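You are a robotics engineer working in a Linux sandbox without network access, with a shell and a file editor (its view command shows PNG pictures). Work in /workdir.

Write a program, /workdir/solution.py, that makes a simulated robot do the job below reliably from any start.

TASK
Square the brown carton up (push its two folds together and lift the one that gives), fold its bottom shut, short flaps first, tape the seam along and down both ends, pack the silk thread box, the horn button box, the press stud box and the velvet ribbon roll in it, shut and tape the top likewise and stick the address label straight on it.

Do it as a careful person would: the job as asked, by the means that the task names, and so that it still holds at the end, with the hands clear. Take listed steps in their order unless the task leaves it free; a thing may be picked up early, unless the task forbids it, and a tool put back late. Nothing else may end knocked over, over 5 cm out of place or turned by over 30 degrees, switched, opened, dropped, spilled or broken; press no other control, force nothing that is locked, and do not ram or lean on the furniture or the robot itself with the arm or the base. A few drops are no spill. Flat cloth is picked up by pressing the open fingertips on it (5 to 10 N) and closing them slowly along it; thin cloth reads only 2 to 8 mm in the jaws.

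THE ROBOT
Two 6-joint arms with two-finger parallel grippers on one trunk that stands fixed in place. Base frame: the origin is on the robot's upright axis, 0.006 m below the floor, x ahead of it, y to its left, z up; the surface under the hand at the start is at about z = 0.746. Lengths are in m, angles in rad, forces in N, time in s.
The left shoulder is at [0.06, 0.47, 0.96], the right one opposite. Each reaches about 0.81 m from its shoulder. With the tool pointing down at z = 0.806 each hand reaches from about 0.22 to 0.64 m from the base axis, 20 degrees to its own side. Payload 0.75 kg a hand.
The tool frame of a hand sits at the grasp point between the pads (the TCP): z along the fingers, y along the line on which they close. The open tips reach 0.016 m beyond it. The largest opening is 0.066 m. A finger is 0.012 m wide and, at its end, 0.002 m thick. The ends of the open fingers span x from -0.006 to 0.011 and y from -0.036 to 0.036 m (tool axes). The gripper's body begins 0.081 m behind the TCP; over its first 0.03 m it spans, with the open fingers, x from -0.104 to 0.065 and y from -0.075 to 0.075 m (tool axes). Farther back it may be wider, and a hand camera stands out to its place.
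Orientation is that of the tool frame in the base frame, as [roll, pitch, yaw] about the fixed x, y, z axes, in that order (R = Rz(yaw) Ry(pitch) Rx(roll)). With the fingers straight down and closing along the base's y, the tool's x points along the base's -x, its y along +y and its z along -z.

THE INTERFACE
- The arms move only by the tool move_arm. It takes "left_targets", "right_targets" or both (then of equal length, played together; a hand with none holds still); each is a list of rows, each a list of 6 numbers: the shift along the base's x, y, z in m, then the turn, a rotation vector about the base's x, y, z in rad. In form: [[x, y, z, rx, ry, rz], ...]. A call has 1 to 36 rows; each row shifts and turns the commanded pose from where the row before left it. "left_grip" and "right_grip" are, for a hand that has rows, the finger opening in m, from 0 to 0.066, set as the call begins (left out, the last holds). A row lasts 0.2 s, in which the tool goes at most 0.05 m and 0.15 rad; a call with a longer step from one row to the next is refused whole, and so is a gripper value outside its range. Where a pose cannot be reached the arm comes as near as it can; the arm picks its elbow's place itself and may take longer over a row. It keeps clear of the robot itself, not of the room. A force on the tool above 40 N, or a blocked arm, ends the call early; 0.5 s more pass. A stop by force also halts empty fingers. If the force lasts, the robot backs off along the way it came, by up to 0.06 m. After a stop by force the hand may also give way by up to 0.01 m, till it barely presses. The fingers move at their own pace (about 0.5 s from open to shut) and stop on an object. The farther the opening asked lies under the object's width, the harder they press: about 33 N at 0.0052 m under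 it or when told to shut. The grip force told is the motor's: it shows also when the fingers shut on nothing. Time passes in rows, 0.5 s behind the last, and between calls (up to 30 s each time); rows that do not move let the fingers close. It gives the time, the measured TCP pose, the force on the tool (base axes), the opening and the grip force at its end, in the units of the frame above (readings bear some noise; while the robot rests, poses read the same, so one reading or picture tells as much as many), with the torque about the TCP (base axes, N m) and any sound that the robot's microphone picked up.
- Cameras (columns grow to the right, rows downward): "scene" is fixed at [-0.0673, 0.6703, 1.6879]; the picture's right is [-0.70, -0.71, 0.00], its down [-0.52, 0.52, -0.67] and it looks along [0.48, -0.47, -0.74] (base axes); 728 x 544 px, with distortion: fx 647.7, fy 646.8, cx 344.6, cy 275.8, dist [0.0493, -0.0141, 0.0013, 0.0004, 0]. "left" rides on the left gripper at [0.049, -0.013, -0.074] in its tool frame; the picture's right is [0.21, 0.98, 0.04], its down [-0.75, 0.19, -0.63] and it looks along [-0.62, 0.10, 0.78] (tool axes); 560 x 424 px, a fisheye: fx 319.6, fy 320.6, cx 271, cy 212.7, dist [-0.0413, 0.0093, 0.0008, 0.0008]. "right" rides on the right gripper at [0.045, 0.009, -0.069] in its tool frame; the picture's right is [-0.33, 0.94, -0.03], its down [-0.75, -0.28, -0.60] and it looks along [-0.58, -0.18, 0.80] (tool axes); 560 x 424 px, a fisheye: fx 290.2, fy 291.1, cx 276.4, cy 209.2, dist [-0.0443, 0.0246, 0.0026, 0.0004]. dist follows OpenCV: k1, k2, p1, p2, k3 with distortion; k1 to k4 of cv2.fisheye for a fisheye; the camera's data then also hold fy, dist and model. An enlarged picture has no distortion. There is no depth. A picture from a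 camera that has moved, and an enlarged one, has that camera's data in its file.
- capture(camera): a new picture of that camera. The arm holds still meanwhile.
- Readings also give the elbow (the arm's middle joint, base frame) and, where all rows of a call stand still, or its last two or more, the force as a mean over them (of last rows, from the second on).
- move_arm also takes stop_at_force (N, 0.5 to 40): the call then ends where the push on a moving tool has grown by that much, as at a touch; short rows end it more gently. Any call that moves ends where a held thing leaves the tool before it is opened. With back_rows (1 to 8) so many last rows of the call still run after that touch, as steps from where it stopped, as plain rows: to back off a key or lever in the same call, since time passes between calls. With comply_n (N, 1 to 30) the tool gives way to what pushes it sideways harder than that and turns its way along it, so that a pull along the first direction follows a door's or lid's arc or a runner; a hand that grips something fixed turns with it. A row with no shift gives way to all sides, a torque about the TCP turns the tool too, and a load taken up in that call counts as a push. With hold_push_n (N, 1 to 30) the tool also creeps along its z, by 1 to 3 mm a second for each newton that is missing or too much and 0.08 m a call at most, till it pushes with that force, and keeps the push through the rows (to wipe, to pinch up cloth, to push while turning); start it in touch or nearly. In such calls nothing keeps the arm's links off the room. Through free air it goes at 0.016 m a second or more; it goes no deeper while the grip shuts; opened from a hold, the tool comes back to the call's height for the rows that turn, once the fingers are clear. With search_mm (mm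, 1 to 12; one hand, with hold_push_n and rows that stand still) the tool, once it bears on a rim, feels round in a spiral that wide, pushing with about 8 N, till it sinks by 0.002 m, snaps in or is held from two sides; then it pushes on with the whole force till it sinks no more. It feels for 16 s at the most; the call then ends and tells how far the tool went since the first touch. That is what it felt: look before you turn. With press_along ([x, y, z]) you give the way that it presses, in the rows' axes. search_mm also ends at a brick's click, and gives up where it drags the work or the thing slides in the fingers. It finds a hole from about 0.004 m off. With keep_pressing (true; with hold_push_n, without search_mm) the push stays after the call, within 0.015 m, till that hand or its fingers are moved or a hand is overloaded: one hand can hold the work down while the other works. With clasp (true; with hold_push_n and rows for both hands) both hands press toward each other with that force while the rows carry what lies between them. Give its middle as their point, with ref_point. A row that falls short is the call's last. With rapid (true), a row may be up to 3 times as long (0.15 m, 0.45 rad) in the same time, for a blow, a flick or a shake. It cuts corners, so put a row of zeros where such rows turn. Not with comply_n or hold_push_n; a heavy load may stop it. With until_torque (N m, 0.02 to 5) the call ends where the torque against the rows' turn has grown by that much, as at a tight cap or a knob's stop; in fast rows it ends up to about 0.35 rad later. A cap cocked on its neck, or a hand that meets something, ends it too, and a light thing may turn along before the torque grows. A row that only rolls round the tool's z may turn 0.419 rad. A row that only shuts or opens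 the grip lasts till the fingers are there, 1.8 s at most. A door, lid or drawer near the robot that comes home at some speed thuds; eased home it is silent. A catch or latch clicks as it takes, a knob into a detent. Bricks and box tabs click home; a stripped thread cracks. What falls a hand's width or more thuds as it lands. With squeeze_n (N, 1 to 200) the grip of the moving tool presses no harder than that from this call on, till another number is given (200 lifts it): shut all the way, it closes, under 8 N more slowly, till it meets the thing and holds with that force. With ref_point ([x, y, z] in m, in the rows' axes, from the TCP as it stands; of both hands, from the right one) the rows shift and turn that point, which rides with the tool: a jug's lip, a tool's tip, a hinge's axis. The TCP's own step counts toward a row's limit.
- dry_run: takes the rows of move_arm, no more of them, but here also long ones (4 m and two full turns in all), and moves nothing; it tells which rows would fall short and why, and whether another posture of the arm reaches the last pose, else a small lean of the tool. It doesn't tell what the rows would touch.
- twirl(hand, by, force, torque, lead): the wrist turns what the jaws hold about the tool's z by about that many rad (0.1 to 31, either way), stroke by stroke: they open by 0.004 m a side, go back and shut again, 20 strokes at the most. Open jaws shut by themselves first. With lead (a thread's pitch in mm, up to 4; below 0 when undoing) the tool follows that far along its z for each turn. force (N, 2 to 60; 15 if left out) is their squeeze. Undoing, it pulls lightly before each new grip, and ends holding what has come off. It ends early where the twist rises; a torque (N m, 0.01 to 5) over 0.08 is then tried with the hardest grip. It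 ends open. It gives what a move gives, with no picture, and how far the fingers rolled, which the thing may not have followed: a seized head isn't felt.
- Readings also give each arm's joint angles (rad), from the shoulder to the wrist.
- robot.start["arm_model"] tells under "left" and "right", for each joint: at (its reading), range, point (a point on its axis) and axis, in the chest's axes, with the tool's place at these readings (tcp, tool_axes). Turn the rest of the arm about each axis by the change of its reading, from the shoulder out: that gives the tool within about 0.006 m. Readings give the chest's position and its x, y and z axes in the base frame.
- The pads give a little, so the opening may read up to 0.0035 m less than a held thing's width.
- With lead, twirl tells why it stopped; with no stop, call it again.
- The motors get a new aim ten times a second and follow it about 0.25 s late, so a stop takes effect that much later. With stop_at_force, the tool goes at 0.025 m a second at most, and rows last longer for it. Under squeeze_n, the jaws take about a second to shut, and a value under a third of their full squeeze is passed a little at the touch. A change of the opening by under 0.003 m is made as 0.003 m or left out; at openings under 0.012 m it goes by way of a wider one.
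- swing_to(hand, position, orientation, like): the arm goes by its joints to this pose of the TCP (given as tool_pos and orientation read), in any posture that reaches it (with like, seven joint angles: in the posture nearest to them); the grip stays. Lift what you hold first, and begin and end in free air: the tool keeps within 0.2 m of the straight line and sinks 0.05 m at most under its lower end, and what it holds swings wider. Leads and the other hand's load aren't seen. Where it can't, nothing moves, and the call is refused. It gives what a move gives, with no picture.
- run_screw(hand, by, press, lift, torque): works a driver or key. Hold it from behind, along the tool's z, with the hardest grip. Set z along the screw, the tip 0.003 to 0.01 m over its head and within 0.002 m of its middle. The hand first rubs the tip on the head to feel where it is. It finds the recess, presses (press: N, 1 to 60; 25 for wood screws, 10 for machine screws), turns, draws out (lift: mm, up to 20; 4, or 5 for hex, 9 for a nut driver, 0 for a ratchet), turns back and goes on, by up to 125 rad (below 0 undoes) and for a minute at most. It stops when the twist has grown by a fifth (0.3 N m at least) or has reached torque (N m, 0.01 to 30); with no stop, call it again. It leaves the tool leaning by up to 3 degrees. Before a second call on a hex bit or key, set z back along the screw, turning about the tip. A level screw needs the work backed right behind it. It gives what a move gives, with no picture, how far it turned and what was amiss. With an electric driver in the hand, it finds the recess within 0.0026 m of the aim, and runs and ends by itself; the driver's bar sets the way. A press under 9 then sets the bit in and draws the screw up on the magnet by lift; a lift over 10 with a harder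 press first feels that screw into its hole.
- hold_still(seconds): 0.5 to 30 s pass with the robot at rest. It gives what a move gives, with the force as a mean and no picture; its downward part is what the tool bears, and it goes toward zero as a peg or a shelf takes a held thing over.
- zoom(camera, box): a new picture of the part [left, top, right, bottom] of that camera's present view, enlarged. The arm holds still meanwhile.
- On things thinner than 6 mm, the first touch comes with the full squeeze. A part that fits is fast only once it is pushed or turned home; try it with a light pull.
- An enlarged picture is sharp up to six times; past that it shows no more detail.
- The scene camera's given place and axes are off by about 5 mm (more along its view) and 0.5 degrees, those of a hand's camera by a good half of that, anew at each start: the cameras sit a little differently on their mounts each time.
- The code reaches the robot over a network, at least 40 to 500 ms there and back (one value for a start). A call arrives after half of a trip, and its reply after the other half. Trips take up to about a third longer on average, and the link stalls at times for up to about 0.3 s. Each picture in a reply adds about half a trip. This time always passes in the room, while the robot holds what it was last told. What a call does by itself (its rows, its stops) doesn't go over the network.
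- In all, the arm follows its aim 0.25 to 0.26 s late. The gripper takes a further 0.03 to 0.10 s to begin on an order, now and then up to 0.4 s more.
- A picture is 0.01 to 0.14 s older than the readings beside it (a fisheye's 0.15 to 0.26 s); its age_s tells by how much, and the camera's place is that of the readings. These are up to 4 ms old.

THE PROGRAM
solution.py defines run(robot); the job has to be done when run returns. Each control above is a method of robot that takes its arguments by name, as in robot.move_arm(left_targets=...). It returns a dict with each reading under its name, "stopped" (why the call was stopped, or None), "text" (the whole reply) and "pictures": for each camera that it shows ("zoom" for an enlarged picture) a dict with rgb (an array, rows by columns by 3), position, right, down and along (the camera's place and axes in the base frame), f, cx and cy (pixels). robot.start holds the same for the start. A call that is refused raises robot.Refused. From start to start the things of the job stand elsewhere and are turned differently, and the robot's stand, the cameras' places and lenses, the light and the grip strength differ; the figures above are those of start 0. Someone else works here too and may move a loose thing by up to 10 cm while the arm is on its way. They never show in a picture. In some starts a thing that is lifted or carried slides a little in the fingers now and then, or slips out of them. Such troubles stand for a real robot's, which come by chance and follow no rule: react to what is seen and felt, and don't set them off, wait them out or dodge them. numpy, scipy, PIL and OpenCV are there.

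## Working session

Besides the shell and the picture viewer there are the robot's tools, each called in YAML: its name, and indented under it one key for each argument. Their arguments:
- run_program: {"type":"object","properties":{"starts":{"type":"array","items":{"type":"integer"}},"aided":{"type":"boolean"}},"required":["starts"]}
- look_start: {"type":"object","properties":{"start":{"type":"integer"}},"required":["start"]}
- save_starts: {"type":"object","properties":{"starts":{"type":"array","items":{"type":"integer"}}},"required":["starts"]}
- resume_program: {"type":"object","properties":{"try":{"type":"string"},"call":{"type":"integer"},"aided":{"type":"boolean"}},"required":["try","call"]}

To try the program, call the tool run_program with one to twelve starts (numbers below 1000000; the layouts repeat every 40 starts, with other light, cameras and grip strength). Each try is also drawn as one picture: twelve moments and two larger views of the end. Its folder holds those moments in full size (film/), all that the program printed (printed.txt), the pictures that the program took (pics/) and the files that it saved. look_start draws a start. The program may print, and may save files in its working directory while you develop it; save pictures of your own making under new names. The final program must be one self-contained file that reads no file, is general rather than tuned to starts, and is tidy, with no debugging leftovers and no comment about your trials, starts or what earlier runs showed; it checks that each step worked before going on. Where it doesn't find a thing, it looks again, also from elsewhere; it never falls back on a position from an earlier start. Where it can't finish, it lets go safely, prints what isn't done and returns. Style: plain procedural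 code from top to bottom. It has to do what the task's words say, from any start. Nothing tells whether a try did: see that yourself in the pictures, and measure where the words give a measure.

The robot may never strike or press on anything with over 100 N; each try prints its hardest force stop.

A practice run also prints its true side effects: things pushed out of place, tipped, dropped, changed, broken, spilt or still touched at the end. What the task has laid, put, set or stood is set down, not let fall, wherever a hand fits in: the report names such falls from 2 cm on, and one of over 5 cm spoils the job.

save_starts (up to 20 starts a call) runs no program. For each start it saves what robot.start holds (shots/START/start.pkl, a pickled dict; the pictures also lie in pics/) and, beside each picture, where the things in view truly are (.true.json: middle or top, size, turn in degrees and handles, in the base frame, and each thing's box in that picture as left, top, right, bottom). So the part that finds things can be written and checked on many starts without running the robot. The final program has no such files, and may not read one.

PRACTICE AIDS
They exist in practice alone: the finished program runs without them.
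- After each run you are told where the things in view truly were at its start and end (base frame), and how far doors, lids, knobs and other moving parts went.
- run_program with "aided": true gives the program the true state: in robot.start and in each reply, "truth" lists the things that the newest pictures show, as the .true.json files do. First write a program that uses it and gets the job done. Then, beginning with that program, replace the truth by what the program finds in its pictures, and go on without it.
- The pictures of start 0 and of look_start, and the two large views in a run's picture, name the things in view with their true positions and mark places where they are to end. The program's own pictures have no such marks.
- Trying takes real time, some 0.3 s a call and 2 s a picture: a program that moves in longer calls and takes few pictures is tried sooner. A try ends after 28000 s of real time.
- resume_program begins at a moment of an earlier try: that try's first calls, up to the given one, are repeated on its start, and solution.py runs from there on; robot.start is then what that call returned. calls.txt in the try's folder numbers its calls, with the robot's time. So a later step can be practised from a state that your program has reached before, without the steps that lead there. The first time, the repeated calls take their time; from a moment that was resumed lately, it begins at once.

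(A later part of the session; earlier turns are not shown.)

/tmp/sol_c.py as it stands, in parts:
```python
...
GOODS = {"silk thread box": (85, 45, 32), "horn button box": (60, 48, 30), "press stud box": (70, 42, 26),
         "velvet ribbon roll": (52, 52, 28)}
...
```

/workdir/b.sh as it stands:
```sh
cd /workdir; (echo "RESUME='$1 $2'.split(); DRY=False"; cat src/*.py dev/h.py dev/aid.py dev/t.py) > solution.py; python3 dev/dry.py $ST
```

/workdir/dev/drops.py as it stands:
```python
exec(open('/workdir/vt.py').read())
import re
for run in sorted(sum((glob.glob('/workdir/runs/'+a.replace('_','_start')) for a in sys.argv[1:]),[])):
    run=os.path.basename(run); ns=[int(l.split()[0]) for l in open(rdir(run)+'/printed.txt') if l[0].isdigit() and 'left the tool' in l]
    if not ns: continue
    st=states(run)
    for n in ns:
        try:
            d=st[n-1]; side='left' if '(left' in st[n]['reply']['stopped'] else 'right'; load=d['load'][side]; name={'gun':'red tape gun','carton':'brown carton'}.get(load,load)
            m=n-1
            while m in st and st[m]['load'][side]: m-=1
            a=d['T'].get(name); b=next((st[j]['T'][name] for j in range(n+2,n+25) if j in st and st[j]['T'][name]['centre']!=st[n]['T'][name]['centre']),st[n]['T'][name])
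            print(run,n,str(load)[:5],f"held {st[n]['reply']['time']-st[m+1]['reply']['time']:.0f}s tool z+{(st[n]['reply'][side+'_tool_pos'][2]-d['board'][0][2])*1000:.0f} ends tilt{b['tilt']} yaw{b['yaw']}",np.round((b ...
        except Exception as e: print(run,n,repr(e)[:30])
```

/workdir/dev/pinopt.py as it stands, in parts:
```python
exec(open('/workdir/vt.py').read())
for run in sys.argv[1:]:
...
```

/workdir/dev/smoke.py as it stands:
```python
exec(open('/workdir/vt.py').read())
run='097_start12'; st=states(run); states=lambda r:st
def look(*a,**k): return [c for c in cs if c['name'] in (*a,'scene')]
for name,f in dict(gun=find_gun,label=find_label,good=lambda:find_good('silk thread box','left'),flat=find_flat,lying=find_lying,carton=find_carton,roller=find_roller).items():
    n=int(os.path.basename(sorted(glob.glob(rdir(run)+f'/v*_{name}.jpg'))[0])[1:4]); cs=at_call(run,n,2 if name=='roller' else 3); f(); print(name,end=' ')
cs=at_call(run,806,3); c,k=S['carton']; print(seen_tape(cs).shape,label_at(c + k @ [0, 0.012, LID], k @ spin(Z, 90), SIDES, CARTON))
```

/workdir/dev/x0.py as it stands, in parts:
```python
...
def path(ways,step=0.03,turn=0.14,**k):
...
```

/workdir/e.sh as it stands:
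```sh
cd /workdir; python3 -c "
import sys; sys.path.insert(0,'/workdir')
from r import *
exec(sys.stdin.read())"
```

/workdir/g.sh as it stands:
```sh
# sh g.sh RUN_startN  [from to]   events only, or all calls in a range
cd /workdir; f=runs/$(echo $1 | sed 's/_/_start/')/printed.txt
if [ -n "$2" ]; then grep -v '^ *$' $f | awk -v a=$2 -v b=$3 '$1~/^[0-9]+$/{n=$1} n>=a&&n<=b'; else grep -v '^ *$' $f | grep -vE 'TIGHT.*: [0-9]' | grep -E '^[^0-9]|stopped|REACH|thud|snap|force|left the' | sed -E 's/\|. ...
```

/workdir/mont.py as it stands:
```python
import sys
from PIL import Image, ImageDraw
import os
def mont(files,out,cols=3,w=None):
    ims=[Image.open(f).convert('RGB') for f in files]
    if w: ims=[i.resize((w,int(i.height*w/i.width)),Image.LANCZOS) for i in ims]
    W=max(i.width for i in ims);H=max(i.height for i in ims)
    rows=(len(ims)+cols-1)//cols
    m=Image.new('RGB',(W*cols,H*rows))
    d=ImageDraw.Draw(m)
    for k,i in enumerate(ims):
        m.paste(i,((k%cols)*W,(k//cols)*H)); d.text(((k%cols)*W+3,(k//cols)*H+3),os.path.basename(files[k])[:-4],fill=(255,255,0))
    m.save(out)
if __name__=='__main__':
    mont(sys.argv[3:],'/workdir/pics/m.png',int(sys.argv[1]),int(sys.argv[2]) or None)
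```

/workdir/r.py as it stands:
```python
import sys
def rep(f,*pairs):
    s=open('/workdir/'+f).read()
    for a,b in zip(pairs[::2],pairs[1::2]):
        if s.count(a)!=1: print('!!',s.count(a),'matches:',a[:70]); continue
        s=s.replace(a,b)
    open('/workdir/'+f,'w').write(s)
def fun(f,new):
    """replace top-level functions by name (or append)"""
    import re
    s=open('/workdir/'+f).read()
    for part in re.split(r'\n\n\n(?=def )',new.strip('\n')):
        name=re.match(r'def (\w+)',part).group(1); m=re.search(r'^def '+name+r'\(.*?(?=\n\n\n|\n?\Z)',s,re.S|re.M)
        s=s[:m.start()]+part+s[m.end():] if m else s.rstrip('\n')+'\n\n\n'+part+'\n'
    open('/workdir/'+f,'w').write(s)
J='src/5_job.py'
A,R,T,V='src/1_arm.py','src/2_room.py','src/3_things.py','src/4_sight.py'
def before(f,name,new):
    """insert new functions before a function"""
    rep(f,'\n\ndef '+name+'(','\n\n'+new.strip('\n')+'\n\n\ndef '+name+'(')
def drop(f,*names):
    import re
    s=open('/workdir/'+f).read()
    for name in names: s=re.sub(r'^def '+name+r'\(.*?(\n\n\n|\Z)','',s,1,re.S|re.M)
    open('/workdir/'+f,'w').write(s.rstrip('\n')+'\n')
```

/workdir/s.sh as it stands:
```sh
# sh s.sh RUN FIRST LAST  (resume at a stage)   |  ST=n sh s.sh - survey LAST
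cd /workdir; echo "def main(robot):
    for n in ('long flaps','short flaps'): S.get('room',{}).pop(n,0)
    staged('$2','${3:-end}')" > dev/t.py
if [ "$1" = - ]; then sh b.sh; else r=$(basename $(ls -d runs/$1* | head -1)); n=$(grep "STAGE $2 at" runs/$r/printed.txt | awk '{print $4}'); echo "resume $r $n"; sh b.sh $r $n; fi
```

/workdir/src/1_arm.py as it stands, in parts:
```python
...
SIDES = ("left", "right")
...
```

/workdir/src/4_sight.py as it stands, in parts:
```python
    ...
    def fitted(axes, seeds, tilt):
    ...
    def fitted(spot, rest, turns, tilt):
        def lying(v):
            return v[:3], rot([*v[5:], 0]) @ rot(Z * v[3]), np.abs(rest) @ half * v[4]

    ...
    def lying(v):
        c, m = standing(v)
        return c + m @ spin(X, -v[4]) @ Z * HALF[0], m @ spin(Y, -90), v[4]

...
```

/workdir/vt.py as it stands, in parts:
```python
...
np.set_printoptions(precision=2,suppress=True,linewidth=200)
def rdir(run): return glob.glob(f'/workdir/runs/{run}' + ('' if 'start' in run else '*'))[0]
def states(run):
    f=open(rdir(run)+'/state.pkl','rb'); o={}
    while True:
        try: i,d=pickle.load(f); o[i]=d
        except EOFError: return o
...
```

```bash
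cd /workdir && sh g.sh 115_26 268 281 | cut -c1-110; sh g.sh 115_27 253 265 | cut -c1-110; cat > dev/grips.py <<'EOF'
exec(open('/workdir/vt.py').read())
for run in sorted(sum((glob.glob('/workdir/runs/'+a.replace('_','_start')) for a in sys.argv[1:]),[])):
    run=os.path.basename(run)
    if not os.path.exists(rdir(run)+'/state.pkl'): continue
    st=states(run); out=[]
    for side in SIDES:
        prev=None
        for i,s in st.items():
            l=s['load'][side]
            if l in GOODS and prev is None:
                c,k,h=s['held'][side][0]; m=s[side]['aim'][1]; j=i
                while j in st and st[j]['load'][side]: j+=1
                lost=any('left the tool' in (st[n]['reply']['stopped'] or '') for n in range(i,j+1) if n in st)
                z=k.T@Z; tip=-k.T@c
                out.append(f"{side[0]}{i} {l[:3]} b{np.degrees(np.arcsin(m[2,1])):.0f} p{np.degrees(np.arcsin(m[2,0])):.0f} w{(s['reply'][side+'_grip_width']-2*h[1])*1000:.0f},{(st[min(i+1,j-1)]['reply'][side+'_grip_width']-2*h[1])*1000:.0f} F{s['reply'][side+'_grasp_force']:.0f}"+(' LOST' if lost else ''))
            prev=l
    if out: print(run,'|'.join(out))
EOF
python3 dev/grips.py '115_*' '110_*' '10[0-2]_*' | sed 's/-0/0/g'
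```

```text
272 L[365 80 845] e[-1 3 -3] F[-3 3 2] g65.9 
273 L[368 77 808] e[2 1 1] F[0 -2 3] g65.9 
274 L[362 75 805] e[-3 -1 -3] F[3 -3 2] g65.9 
275 L[366 77 810] e[1 1 2] F[1 0 -3] g65.9 
276 L[366 77 779] e[1 1 1] F[-1 0 3] g65.9 
277 L[366 77 778] e[1 1 1] F[0 0 2] g47.3 
278 L[367 76 850] e[2 0 2] F[0 0 -5] g47.3 
Trouble: stopped in row 3 (left hand): the held thing left the tool; the commanded pose is now the measured on
279 L[384 52 902] e[0 0 0] F[-1 1 0] g26.2 stopped in row 3 (left hand): the held thing left the tool; the com
281 L[384 52 902] e[0 0 0] F[-1 2 0] g11.9 
STAGE again horn button box
253 L[454 24 935] e[-1 0 0] F[-4 6 2] g65.9 
254 L[467 90 882] e[-1 0 -2] F[-2 3 2] g65.9 
255 L[316 47 834] e[0 -1 2] F[2 -1 2] g65.9 
 good q0.67/182 silk [-1,-2,0] 0 [82,43,31] t 0 0 
260 L[315 48 830] e[0 -1 -1] F[3 -5 -1] g65.9 
261 L[314 49 792] e[-1 0 1] F[1 -2 3] g65.9 
262 L[314 49 761] e[-1 0 0] F[0 -1 3] g65.9 
263 L[314 49 758] e[-2 0 -3] F[2 -3 4] g42.1 
Trouble: stopped in row 7 (left hand): the held thing left the tool; the commanded pose is now the measured on
264 L[315 48 832] e[0 0 0] F[-2 0 0] g20.0 stopped in row 7 (left hand): the held thing left the tool; the com
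100_start1 l135 vel b0 p0 w-1,-1 F12|l412 sil b0 p0 w-1,-1 F11|l455 hor b0 p0 w-1,-1 F10|l497 pre b0 p0 w-1,-1 F11|l539 vel b0 p0 w-1,-1 F11|r428 sil b0 p10 w-1,-1 F10|r471 hor b0 p10 w-1,-1 F11|r513 pre b0 p-10 w-1,-1 F11|r554 vel b0 p10 w-1,-1 F12
100_start2 l131 vel b0 p0 w-2,-2 F12|l431 hor b0 p0 w-1,-1 F12|l472 pre b0 p0 w0,0 F12|l513 vel b0 p0 w-2,-2 F12|r406 sil b0 p-10 w-2,-2 F11|r446 hor b-8 p0 w0,0 F11|r487 pre b8 p0 w1,1 F11|r528 vel b0 p10 w-3,-3 F12
100_start3 l136 sil b0 p0 w-2,-2 F12|l157 vel b0 p-10 w-2,-2 F11|l430 vel b0 p10 w-3,-3 F11|l444 sil b0 p0 w-1,-1 F10|l487 hor b0 p0 w-1,-1 F12|l527 pre b0 p-10 w-1,-1 F11|l569 vel b0 p0 w-2,-2 F12|r461 sil b0 p10 w-1,-1 F10|r502 hor b0 p-10 w-1,-1 F11|r542 pre b0 p-10 w-1,-1 F11|r584 vel b0 p-10 w-2,-2 F11
100_start4 l132 sil b0 p0 w-2,-2 F10|l409 sil b0 p0 w-1,-1 F9|l455 hor b0 p0 w-1,-1 F10|l497 pre b0 p-10 w-1,-1 F10|l539 vel b-24 p-27 w2,2 F10 LOST|r428 sil b-8 p20 w1,1 F10|r470 hor b0 p-10 w-1,-1 F11|r514 pre b0 p-10 w-1,-1 F11
100_start6 l132 vel b0 p0 w-1,-1 F11|l397 sil b0 p0 w-1,-1 F10|l442 hor b0 p0 w-1,-1 F10|l488 pre b-8 p-10 w1,1 F11|l531 vel b0 p0 w-2,-2 F10|r415 sil b0 p10 w-1,-1 F11|r461 hor b0 p10 w-1,-1 F10|r504 pre b0 p10 w-1,-1 F10|r547 vel b0 p10 w-2,-2 F11
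100_start7 l371 sil b0 p0 w-1,-1 F12|l411 hor b0 p0 w-1,-1 F11|l451 pre b8 p-20 w1,0 F13|l511 vel b24 p36 w2,1 F13|r386 sil b-8 p0 w0,0 F12|r426 hor b0 p-10 w-1,-1 F12|r467 pre b0 p-10 w-1,-1 F13|r528 vel b0 p10 w-2,-2 F12
100_start8 l128 vel b0 p0 w-1,-1 F10
101_start0 l149 sil b0 p0 w-1,-1 F10|l166 vel b0 p-10 w-2,-2 F10|r134 sil b0 p0 w0,0 F10
101_start10 l425 hor b0 p0 w-1,-1 F12|l471 pre b0 p-20 w0,0 F10|l517 vel b0 p0 w-1,-1 F11|r396 sil b0 p0 w0,0 F10|r443 hor b0 p10 w-1,-1 F11|r489 pre b0 p-10 w-1,-1 F11|r533 vel b0 p0 w-2,-2 F10
101_start11 l135 sil b0 p-20 w-1,-1 F10|l151 vel b0 p0 w-3,-3 F10
101_start14 l131 sil b0 p-10 w0,0 F10|l146 vel b0 p-20 w-2,-2 F12
101_start15 l132 vel b0 p0 w-3,-3 F10|l491 sil b0 p0 w-1,-1 F10|l533 hor b0 p0 w-1,-1 F10|l579 pre b0 p-10 w-1,-1 F11|l621 vel b0 p0 w-2,-2 F11|r506 sil b0 p30 w-1,-1 F10|r550 hor b0 p-30 w-1,-1 F11|r594 pre b0 p30 w-1,-1 F11|r638 vel b0 p30 w-2,-2 F11
101_start5 l406 sil b0 p0 w-1,-1 F10|l447 hor b0 p0 w-1,-1 F9|l489 pre b0 p0 w-1,-1 F10|l531 vel b0 p0 w-2,-2 F9|r421 sil b-8 p0 w1,1 F10|r462 hor b-8 p0 w1,1 F10|r504 pre b-8 p0 w1,1 F9|r546 vel b0 p10 w-2,-2 F10
101_start8 l129 vel b0 p0 w-1,-1 F10
101_start9 l492 sil b0 p0 w-1,-1 F10|l557 sil b0 p10 w-1,-1 F10|l599 hor b0 p0 w0,0 F10|l664 pre b-16 p0 w4,2 F10|l711 vel b0 p0 w-1,-1 F9|r572 sil b0 p10 w-1,-1 F10|r614 hor b0 p10 w0,-21 F9 LOST|r637 hor b0 p10 w-1,-1 F10|r681 pre b0 p10 w0,0 F10|r726 vel b0 p10 w-2,-2 F10
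102_start0 l146 sil b0 p0 w0,-1 F10|l162 vel b0 p-10 w-2,-2 F10|l465 sil b0 p0 w-1,-1 F9|l539 pre b0 p-10 w-1,-1 F10|l581 vel b0 p0 w-2,-2 F10|r131 sil b0 p0 w-1,-1 F10|r481 sil b16 p29 w4,4 F9|r510 hor b0 p-10 w-1,-1 F10|r554 pre b0 p-10 w-1,-1 F10|r598 vel b0 p0 w-2,-2 F10
102_start11 l137 sil b0 p-20 w-1,-1 F9
102_start14 l131 sil b0 p-10 w-1,-1 F10|l146 vel b0 p-20 w-2,-2 F12|l450 hor b0 p0 w-1,-1 F12|l467 sil b0 p0 w-1,-1 F11|l509 hor b0 p-10 w1,1 F10|l550 pre b0 p-10 w0,0 F11|l592 vel b0 p0 w-2,-2 F12|r483 sil b0 p-10 w-1,-1 F10|r524 hor b-8 p-10 w1,0 F11|r566 pre b-8 p-10 w1,1 F10|r607 vel b0 p-20 w-3,-3 F11
102_start16 l131 vel b0 p0 w-2,-2 F10|l422 sil b0 p0 w-1,-1 F10|l454 sil b8 p-30 w1,1 F10|l497 hor b0 p0 w-1,-1 F10|l567 vel b0 p0 w-2,-2 F9|r470 sil b-8 p-30 w1,1 F10|r514 hor b0 p-20 w-1,-1 F10|r540 pre b-8 p10 w1,1 F10|r582 vel b0 p10 w-2,-2 F10
102_start17 l134 sil b0 p0 w-1,-1 F11
102_start18 l435 hor b0 p0 w-1,-1 F10|l476 pre b0 p0 w0,0 F10|l518 vel b0 p0 w-1,-1 F10|r407 sil b0 p0 w-1,-1 F10|r450 hor b0 p-10 w0,0 F10|r491 pre b0 p-10 w0,0 F10|r533 vel b0 p10 w-1,-1 F10
102_start19 l140 vel b0 p0 w-3,-3 F10|l430 sil b8 p30 w1,1 F9|l476 hor b16 p10 w3,3 F10|l520 pre b0 p0 w-1,-1 F10|r448 sil b0 p10 w-1,-1 F10|r492 hor b0 p10 w-1,-1 F10|r536 pre b0 p20 w-1,-1 F10
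102_start8 l133 vel b0 p0 w-1,-1 F10|l523 hor b0 p0 w-1,-1 F11|l567 pre b-16 p0 w3,3 F11|l615 vel b0 p0 w-1,-1 F10|r496 sil b0 p10 w-1,-1 F12|r540 hor b0 p-10 w-1,-1 F10|r582 pre b0 p-10 w-1,-1 F11|r632 vel b0 p-10 w0,0 F11
110_start1 l136 vel b0 p0 w-1,-1 F12|l442 sil b0 p0 w-1,-1 F12|l484 hor b0 p0 w-1,-1 F11|l526 pre b0 p0 w-1,-1 F11|l572 vel b0 p0 w-1,-1 F12|r457 sil b-8 p0 w0,0 F10|r499 hor b-8 p0 w0,0 F11|r544 pre b-8 p0 w0,0 F12|r588 vel b0 p10 w-1,-1 F12
110_start11 l135 sil b0 p-20 w-1,-1 F10|l539 hor b0 p10 w-1,-1 F10|l554 sil b0 p0 w-1,-1 F10|l596 hor b0 p0 w-1,-1 F10|l638 pre b0 p0 w-1,-1 F10|l680 vel b0 p20 w-2,-2 F9|r569 sil b0 p0 w-1,-1 F10|r611 hor b0 p0 w-1,-1 F10|r653 pre b0 p0 w-1,-1 F9|r697 vel b0 p0 w-3,-3 F10
110_start12 l133 vel b0 p0 w-2,-2 F10|l466 hor b0 p0 w0,0 F10|l513 pre b-8 p0 w1,1 F10|l556 vel b0 p0 w-2,-2 F9|r438 sil b0 p-10 w-1,-1 F10|r486 hor b0 p20 w0,0 F10|r528 pre b0 p-10 w-1,-1 F10|r571 vel b0 p10 w-1,-1 F9
110_start13 l131 sil b-8 p0 w0,0 F10|l147 vel b0 p-40 w-2,-2 F10|l440 sil b0 p0 w-2,-2 F9|l536 vel b0 p0 w-2,-2 F10|r455 sil b0 p-20 w-1,-1 F10|r481 hor b0 p0 w-1,-1 F10|r508 pre b0 p0 w0,0 F10|r551 vel b0 p0 w-2,-2 F10
110_start17 l134 sil b0 p0 w-1,-1 F11|l149 vel b0 p-10 w-2,-2 F10|l483 hor b0 p0 w-1,-1 F10|l529 pre b24 p-27 w6,5 F10|l575 vel b0 p0 w-2,-2 F10|r456 sil b0 p-20 w-1,-1 F11|r500 hor b0 p-10 w-1,-1 F10|r547 pre b-8 p0 w1,1 F11|r591 vel b0 p10 w-2,-2 F10
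110_start19 l140 vel b0 p0 w-3,-3 F10|l483 sil b8 p30 w1,1 F10|l525 hor b16 p10 w3,3 F10|l566 pre b0 p0 w-1,-1 F10|l610 vel b0 p0 w-3,-3 F10|r499 sil b0 p10 w-1,-1 F10|r540 hor b0 p10 w-1,-1 F10|r582 pre b0 p10 w0,-1 F9|r626 vel b0 p10 w-3,-3 F10
110_start3 l136 sil b0 p0 w-1,-1 F10|l443 sil b0 p0 w-2,-2 F11|l489 hor b0 p0 w-1,-1 F11|l533 pre b0 p-10 w-1,-1 F11|l578 vel b-8 p0 w-1,-1 F11|r462 sil b-8 p20 w1,1 F11|r506 hor b0 p10 w-1,-1 F11|r549 pre b0 p10 w-1,-1 F10|r596 vel b0 p-10 w-2,-2 F12
110_start4 l133 sil b0 p0 w-1,-1 F10|l482 sil b-16 p47 w4,4 F10|l530 hor b0 p0 w-1,-1 F10|l578 pre b0 p-10 w-1,-1 F10|l623 vel b-24 p-27 w1,1 F11|r502 sil b0 p-20 w-1,-1 F10|r550 hor b0 p20 w-1,-1 F12|r594 pre b0 p20 w-1,-1 F10|r640 vel b0 p20 w-3,-3 F11
115_start26 l145 pre b0 p0 w0,0 F10|l165 vel b0 p0 w-2,-2 F10|l186 hor b0 p0 w-1,-1 F10|l206 sil b0 p0 w-1,-1 F10|l230 pre b0 p0 w0,0 F10|l251 sil b0 p0 w-1,-1 F10|l277 sil b0 p0 w-1,-1 F10 LOST|l299 hor b0 p0 w0,0 F10|l318 pre b0 p-10 w-1,-1 F10|l339 vel b0 p0 w-3,-3 F10
115_start27 l128 pre b-16 p0 w3,3 F10|l148 vel b0 p-10 w-2,-2 F11|l169 hor b0 p0 w-2,-2 F11|l194 sil b0 p0 w-1,-1 F10|l218 pre b0 p0 w-1,-1 F11|l239 sil b0 p0 w-1,-1 F10|l263 sil b0 p0 w-1,-23 F10 LOST|l280 hor b0 p-1 w-1,-1 F11|l301 pre b0 p0 w-1,-1 F10|l322 vel b0 p-20 w-2,-2 F10
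```

```bash
cd /workdir && python3 dev/drops.py '0[89]*_*' '1[01]*_*' 2>&1 | cut -c1-150; cd runs/111_start23; grep -c . calls.txt; ls pics | grep zoom.png | tr '\n' ' '
```

```text
094_start0 281 silk  held 3s tool z+88 ends tilt0 yaw91.0 [-149  200   20]
094_start3 135 silk  held 2s tool z+94 ends tilt0 yaw-147.0 [-121  251   18]
096_start12 610 gun held 12s tool z+222 ends tilt0 yaw-154.0 [ 190 -329   31]
096_start3 135 silk  held 3s tool z+108 ends tilt0 yaw-149.0 [-123  251   17]
097_start12 497 silk  held 3s tool z+108 ends tilt0 yaw40.0 [-138  249   88]
097_start3 298 gun held 89s tool z+207 ends tilt0 yaw59.0 [ 103 -339   31]
099_start1 609 gun held 96s tool z+222 ends tilt91 yaw100.0 [ 103 -144  381]
099_start2 470 press held 3s tool z+96 ends tilt0 yaw178.0 [-150  173   15]
100_start4 542 velve held 14s tool z+22 ends tilt0 yaw-71.0 [-181  329   94]
101_start11 331 gun held 41s tool z+295 ends tilt90 yaw-51.0 [ -7 -17 338]
101_start14 544 gun held 64s tool z+63 ends tilt0 yaw1.0 [  12 -309   30]
101_start8 503 carto held 6s tool z+247 ends tilt180 yaw-94.0 [-63  83 156]
101_start9 615 horn  held 2s tool z+93 ends tilt0 yaw90.0 [-146  162   89]
102_start11 463 gun held 39s tool z+260 ends tilt90 yaw158.0 [  26 -342   51]
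115_start26 279 silk  held 4s tool z+160 ends tilt0 yaw178.0 [-98 208  18]
115_start27 264 silk  held 3s tool z+105 ends tilt0 yaw0.0 [-101  262   17]
759
009_zoom.png 017_zoom.png 030_zoom.png 050_zoom.png 072_zoom.png 088_zoom.png 107_zoom.png 125_zoom.png 129_zoom.png 133_zoom.png 137_zoom.png 141_zoom.png 145_zoom.png 149_zoom.png 156_zoom.png 173_zoom.png 190_zoom.png 213_zoom.png 219_zoom.png 235_zoom.png 251_zoom.png 267_zoom.png 273_zoom.png 287_zoom.png 323_zoom.png 328_zoom.png 340_zoom.png 385_zoom.png 391_zoom.png 401_zoom.png 414_zoom.png 428_zoom.png 448_zoom.png 461_zoom.png 466_zoom.png 472_zoom.png 491_zoom.png 498_zoom.png 514_zoom.png 525_zoom.png 536_zoom.png 542_zoom.png 558_zoom.png 569_zoom.png 580_zoom.png 587_zoom.png 602_zoom.png 615_zoom.png 625_zoom.png 631_zoom.png 641_zoom.png 653_zoom.png 665_zoom.png 700_zoom.png 717_zoom.png 752_zoom.png 763_zoom.png 768_zoom.png 774_zoom.png 779_zoom.png 790_zoom.png 810_zoom.png 814_zoom.png 819_zoom.png 
```

```bash
cd /workdir/runs/111_start23/pics && python3 /workdir/mont.py 3 480 448_zoom.png 460_right.png 461_zoom.png 465_right.png 471_right.png 472_zoom.png 491_zoom.png 497_right.png 498_zoom.png; cd /workdir; ls runs/115_start26/ | grep good | tr '\n' ' '
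```

```text
v103_good.jpg v107_good.jpg v126_good.jpg v130_good.jpg v136_good.jpg v141_good.jpg v155_good.jpg v161_good.jpg v175_good.jpg v181_good.jpg v196_good.jpg v202_good.jpg v218_good.jpg v226_good.jpg v240_good.jpg v247_good.jpg v263_good.jpg v271_good.jpg v290_good.jpg v295_good.jpg v308_good.jpg v314_good.jpg v327_good.jpg v333_good.jpg v348_good.jpg 
```

View /workdir/pics/m.png

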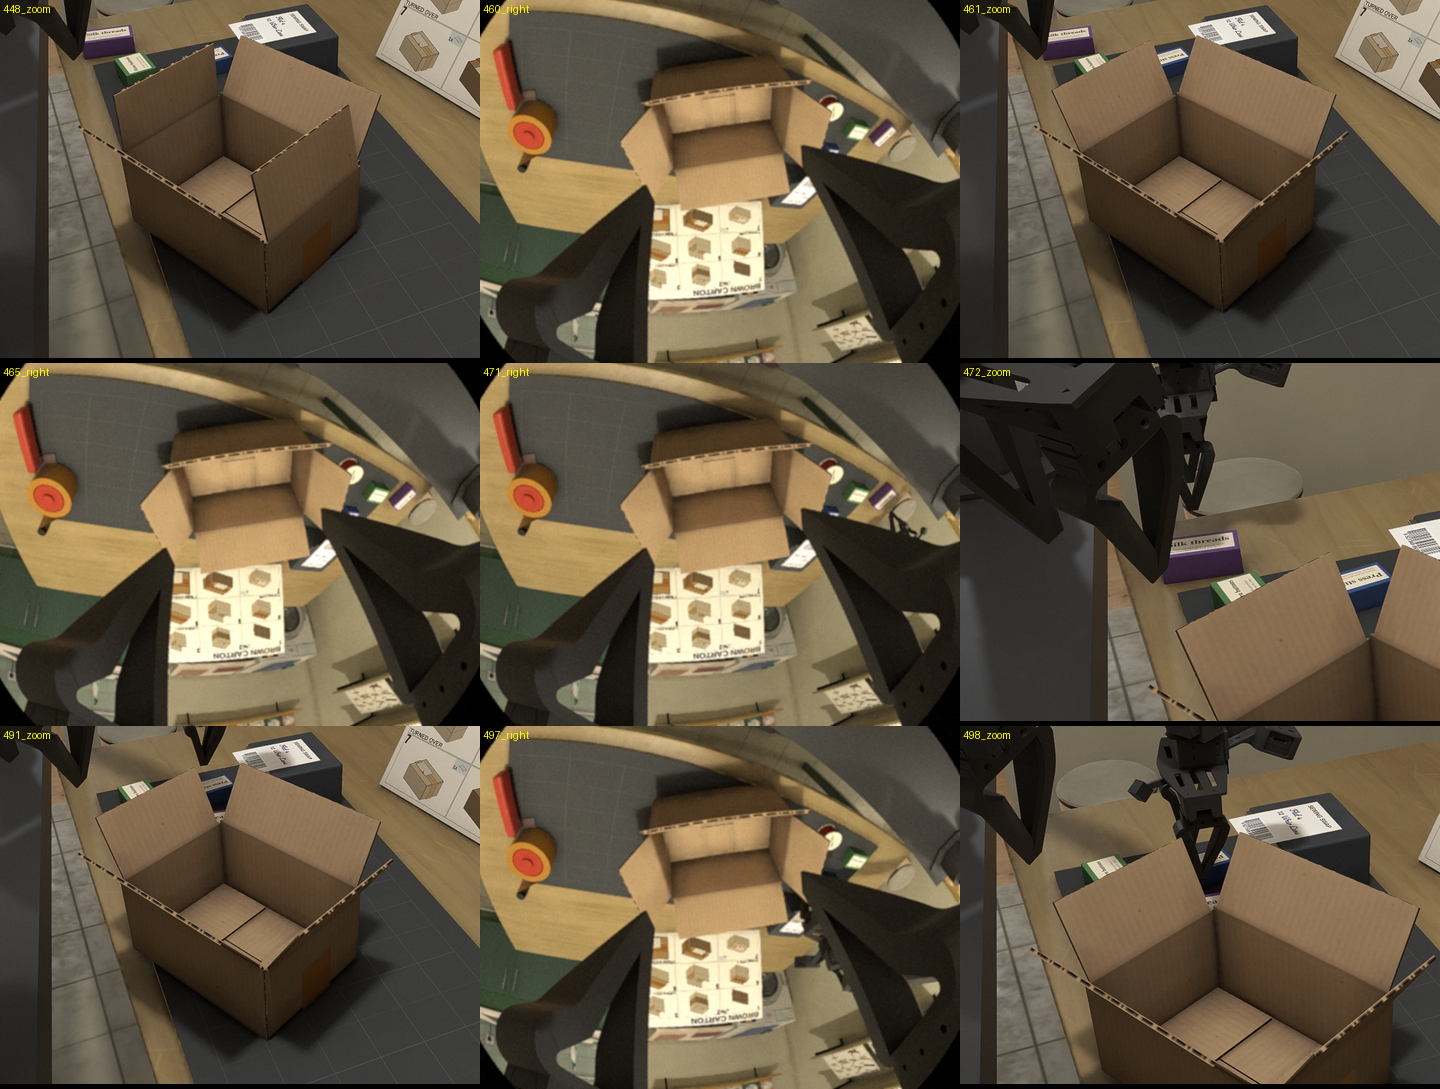

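```bash
cd /workdir/runs/111_start23/pics && python3 /workdir/mont.py 3 440 513_right.png 514_zoom.png 524_right.png 525_zoom.png 536_zoom.png 569_zoom.png; cp /workdir/pics/m.png /workdir/pics/m2.png; cd /workdir; python3 mont.py 1 1300 runs/115_start26/v196_good.jpg runs/115_start26/v348_good.jpg
```

```text
(no output)
```

View /workdir/pics/m2.png

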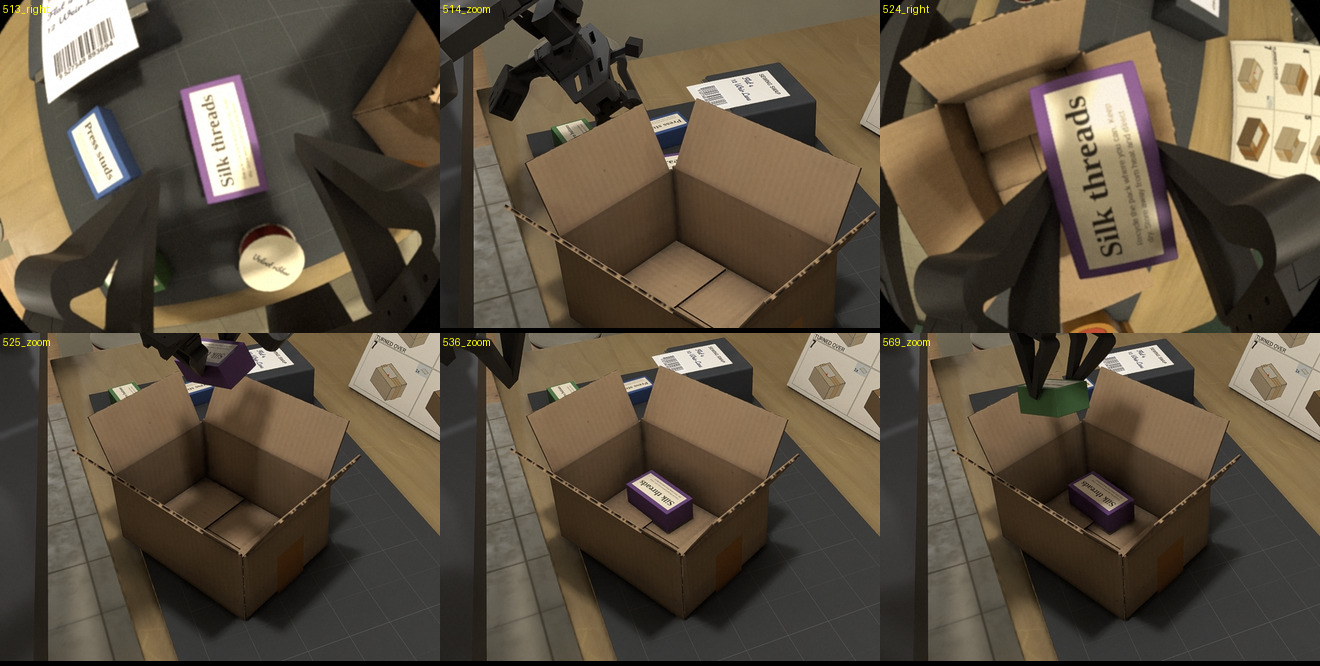

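View /workdir/pics/m.png

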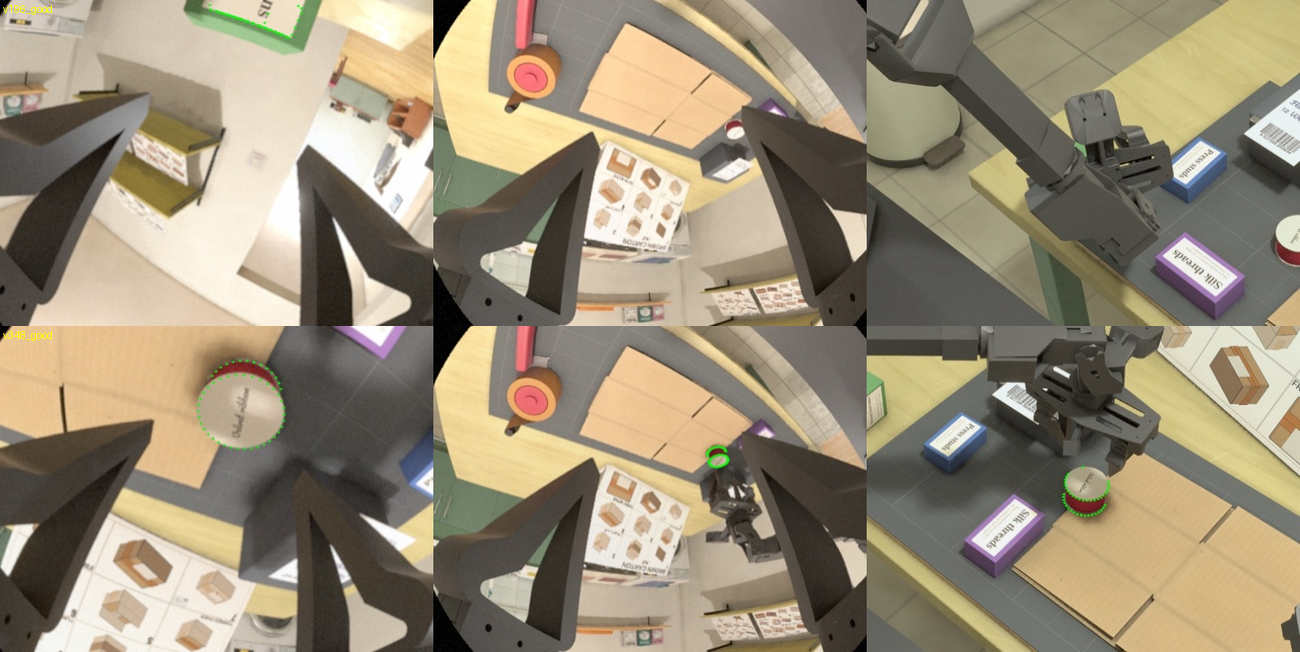

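```bash
cd /workdir && sh e.sh <<'EOF'
rep(V,'def fitted(spot, rest, turns, tilt):','def fitted(spot, rest, turns, tilt, fewest):','found.mean() > 0.57 and len(found) > 30), lying(v)','found.mean() > 0.57 and len(found) > fewest), lying(v)',
'else 0.4), 0.001) for spot','else 0.4), 0.001, 30) for spot','np.arange(0, 6.2, 0.4), 0.15) for','np.arange(0, 6.2, 0.4), 0.15, 85) for')
EOF
python3 dev/smoke.py; ST=26 sh s.sh - survey end; ST=29 sh s.sh - survey end
```

```text
gun label good flat lying carton roller (15,) 0.01581221324861088
END 414 1117
END 401 1101
```

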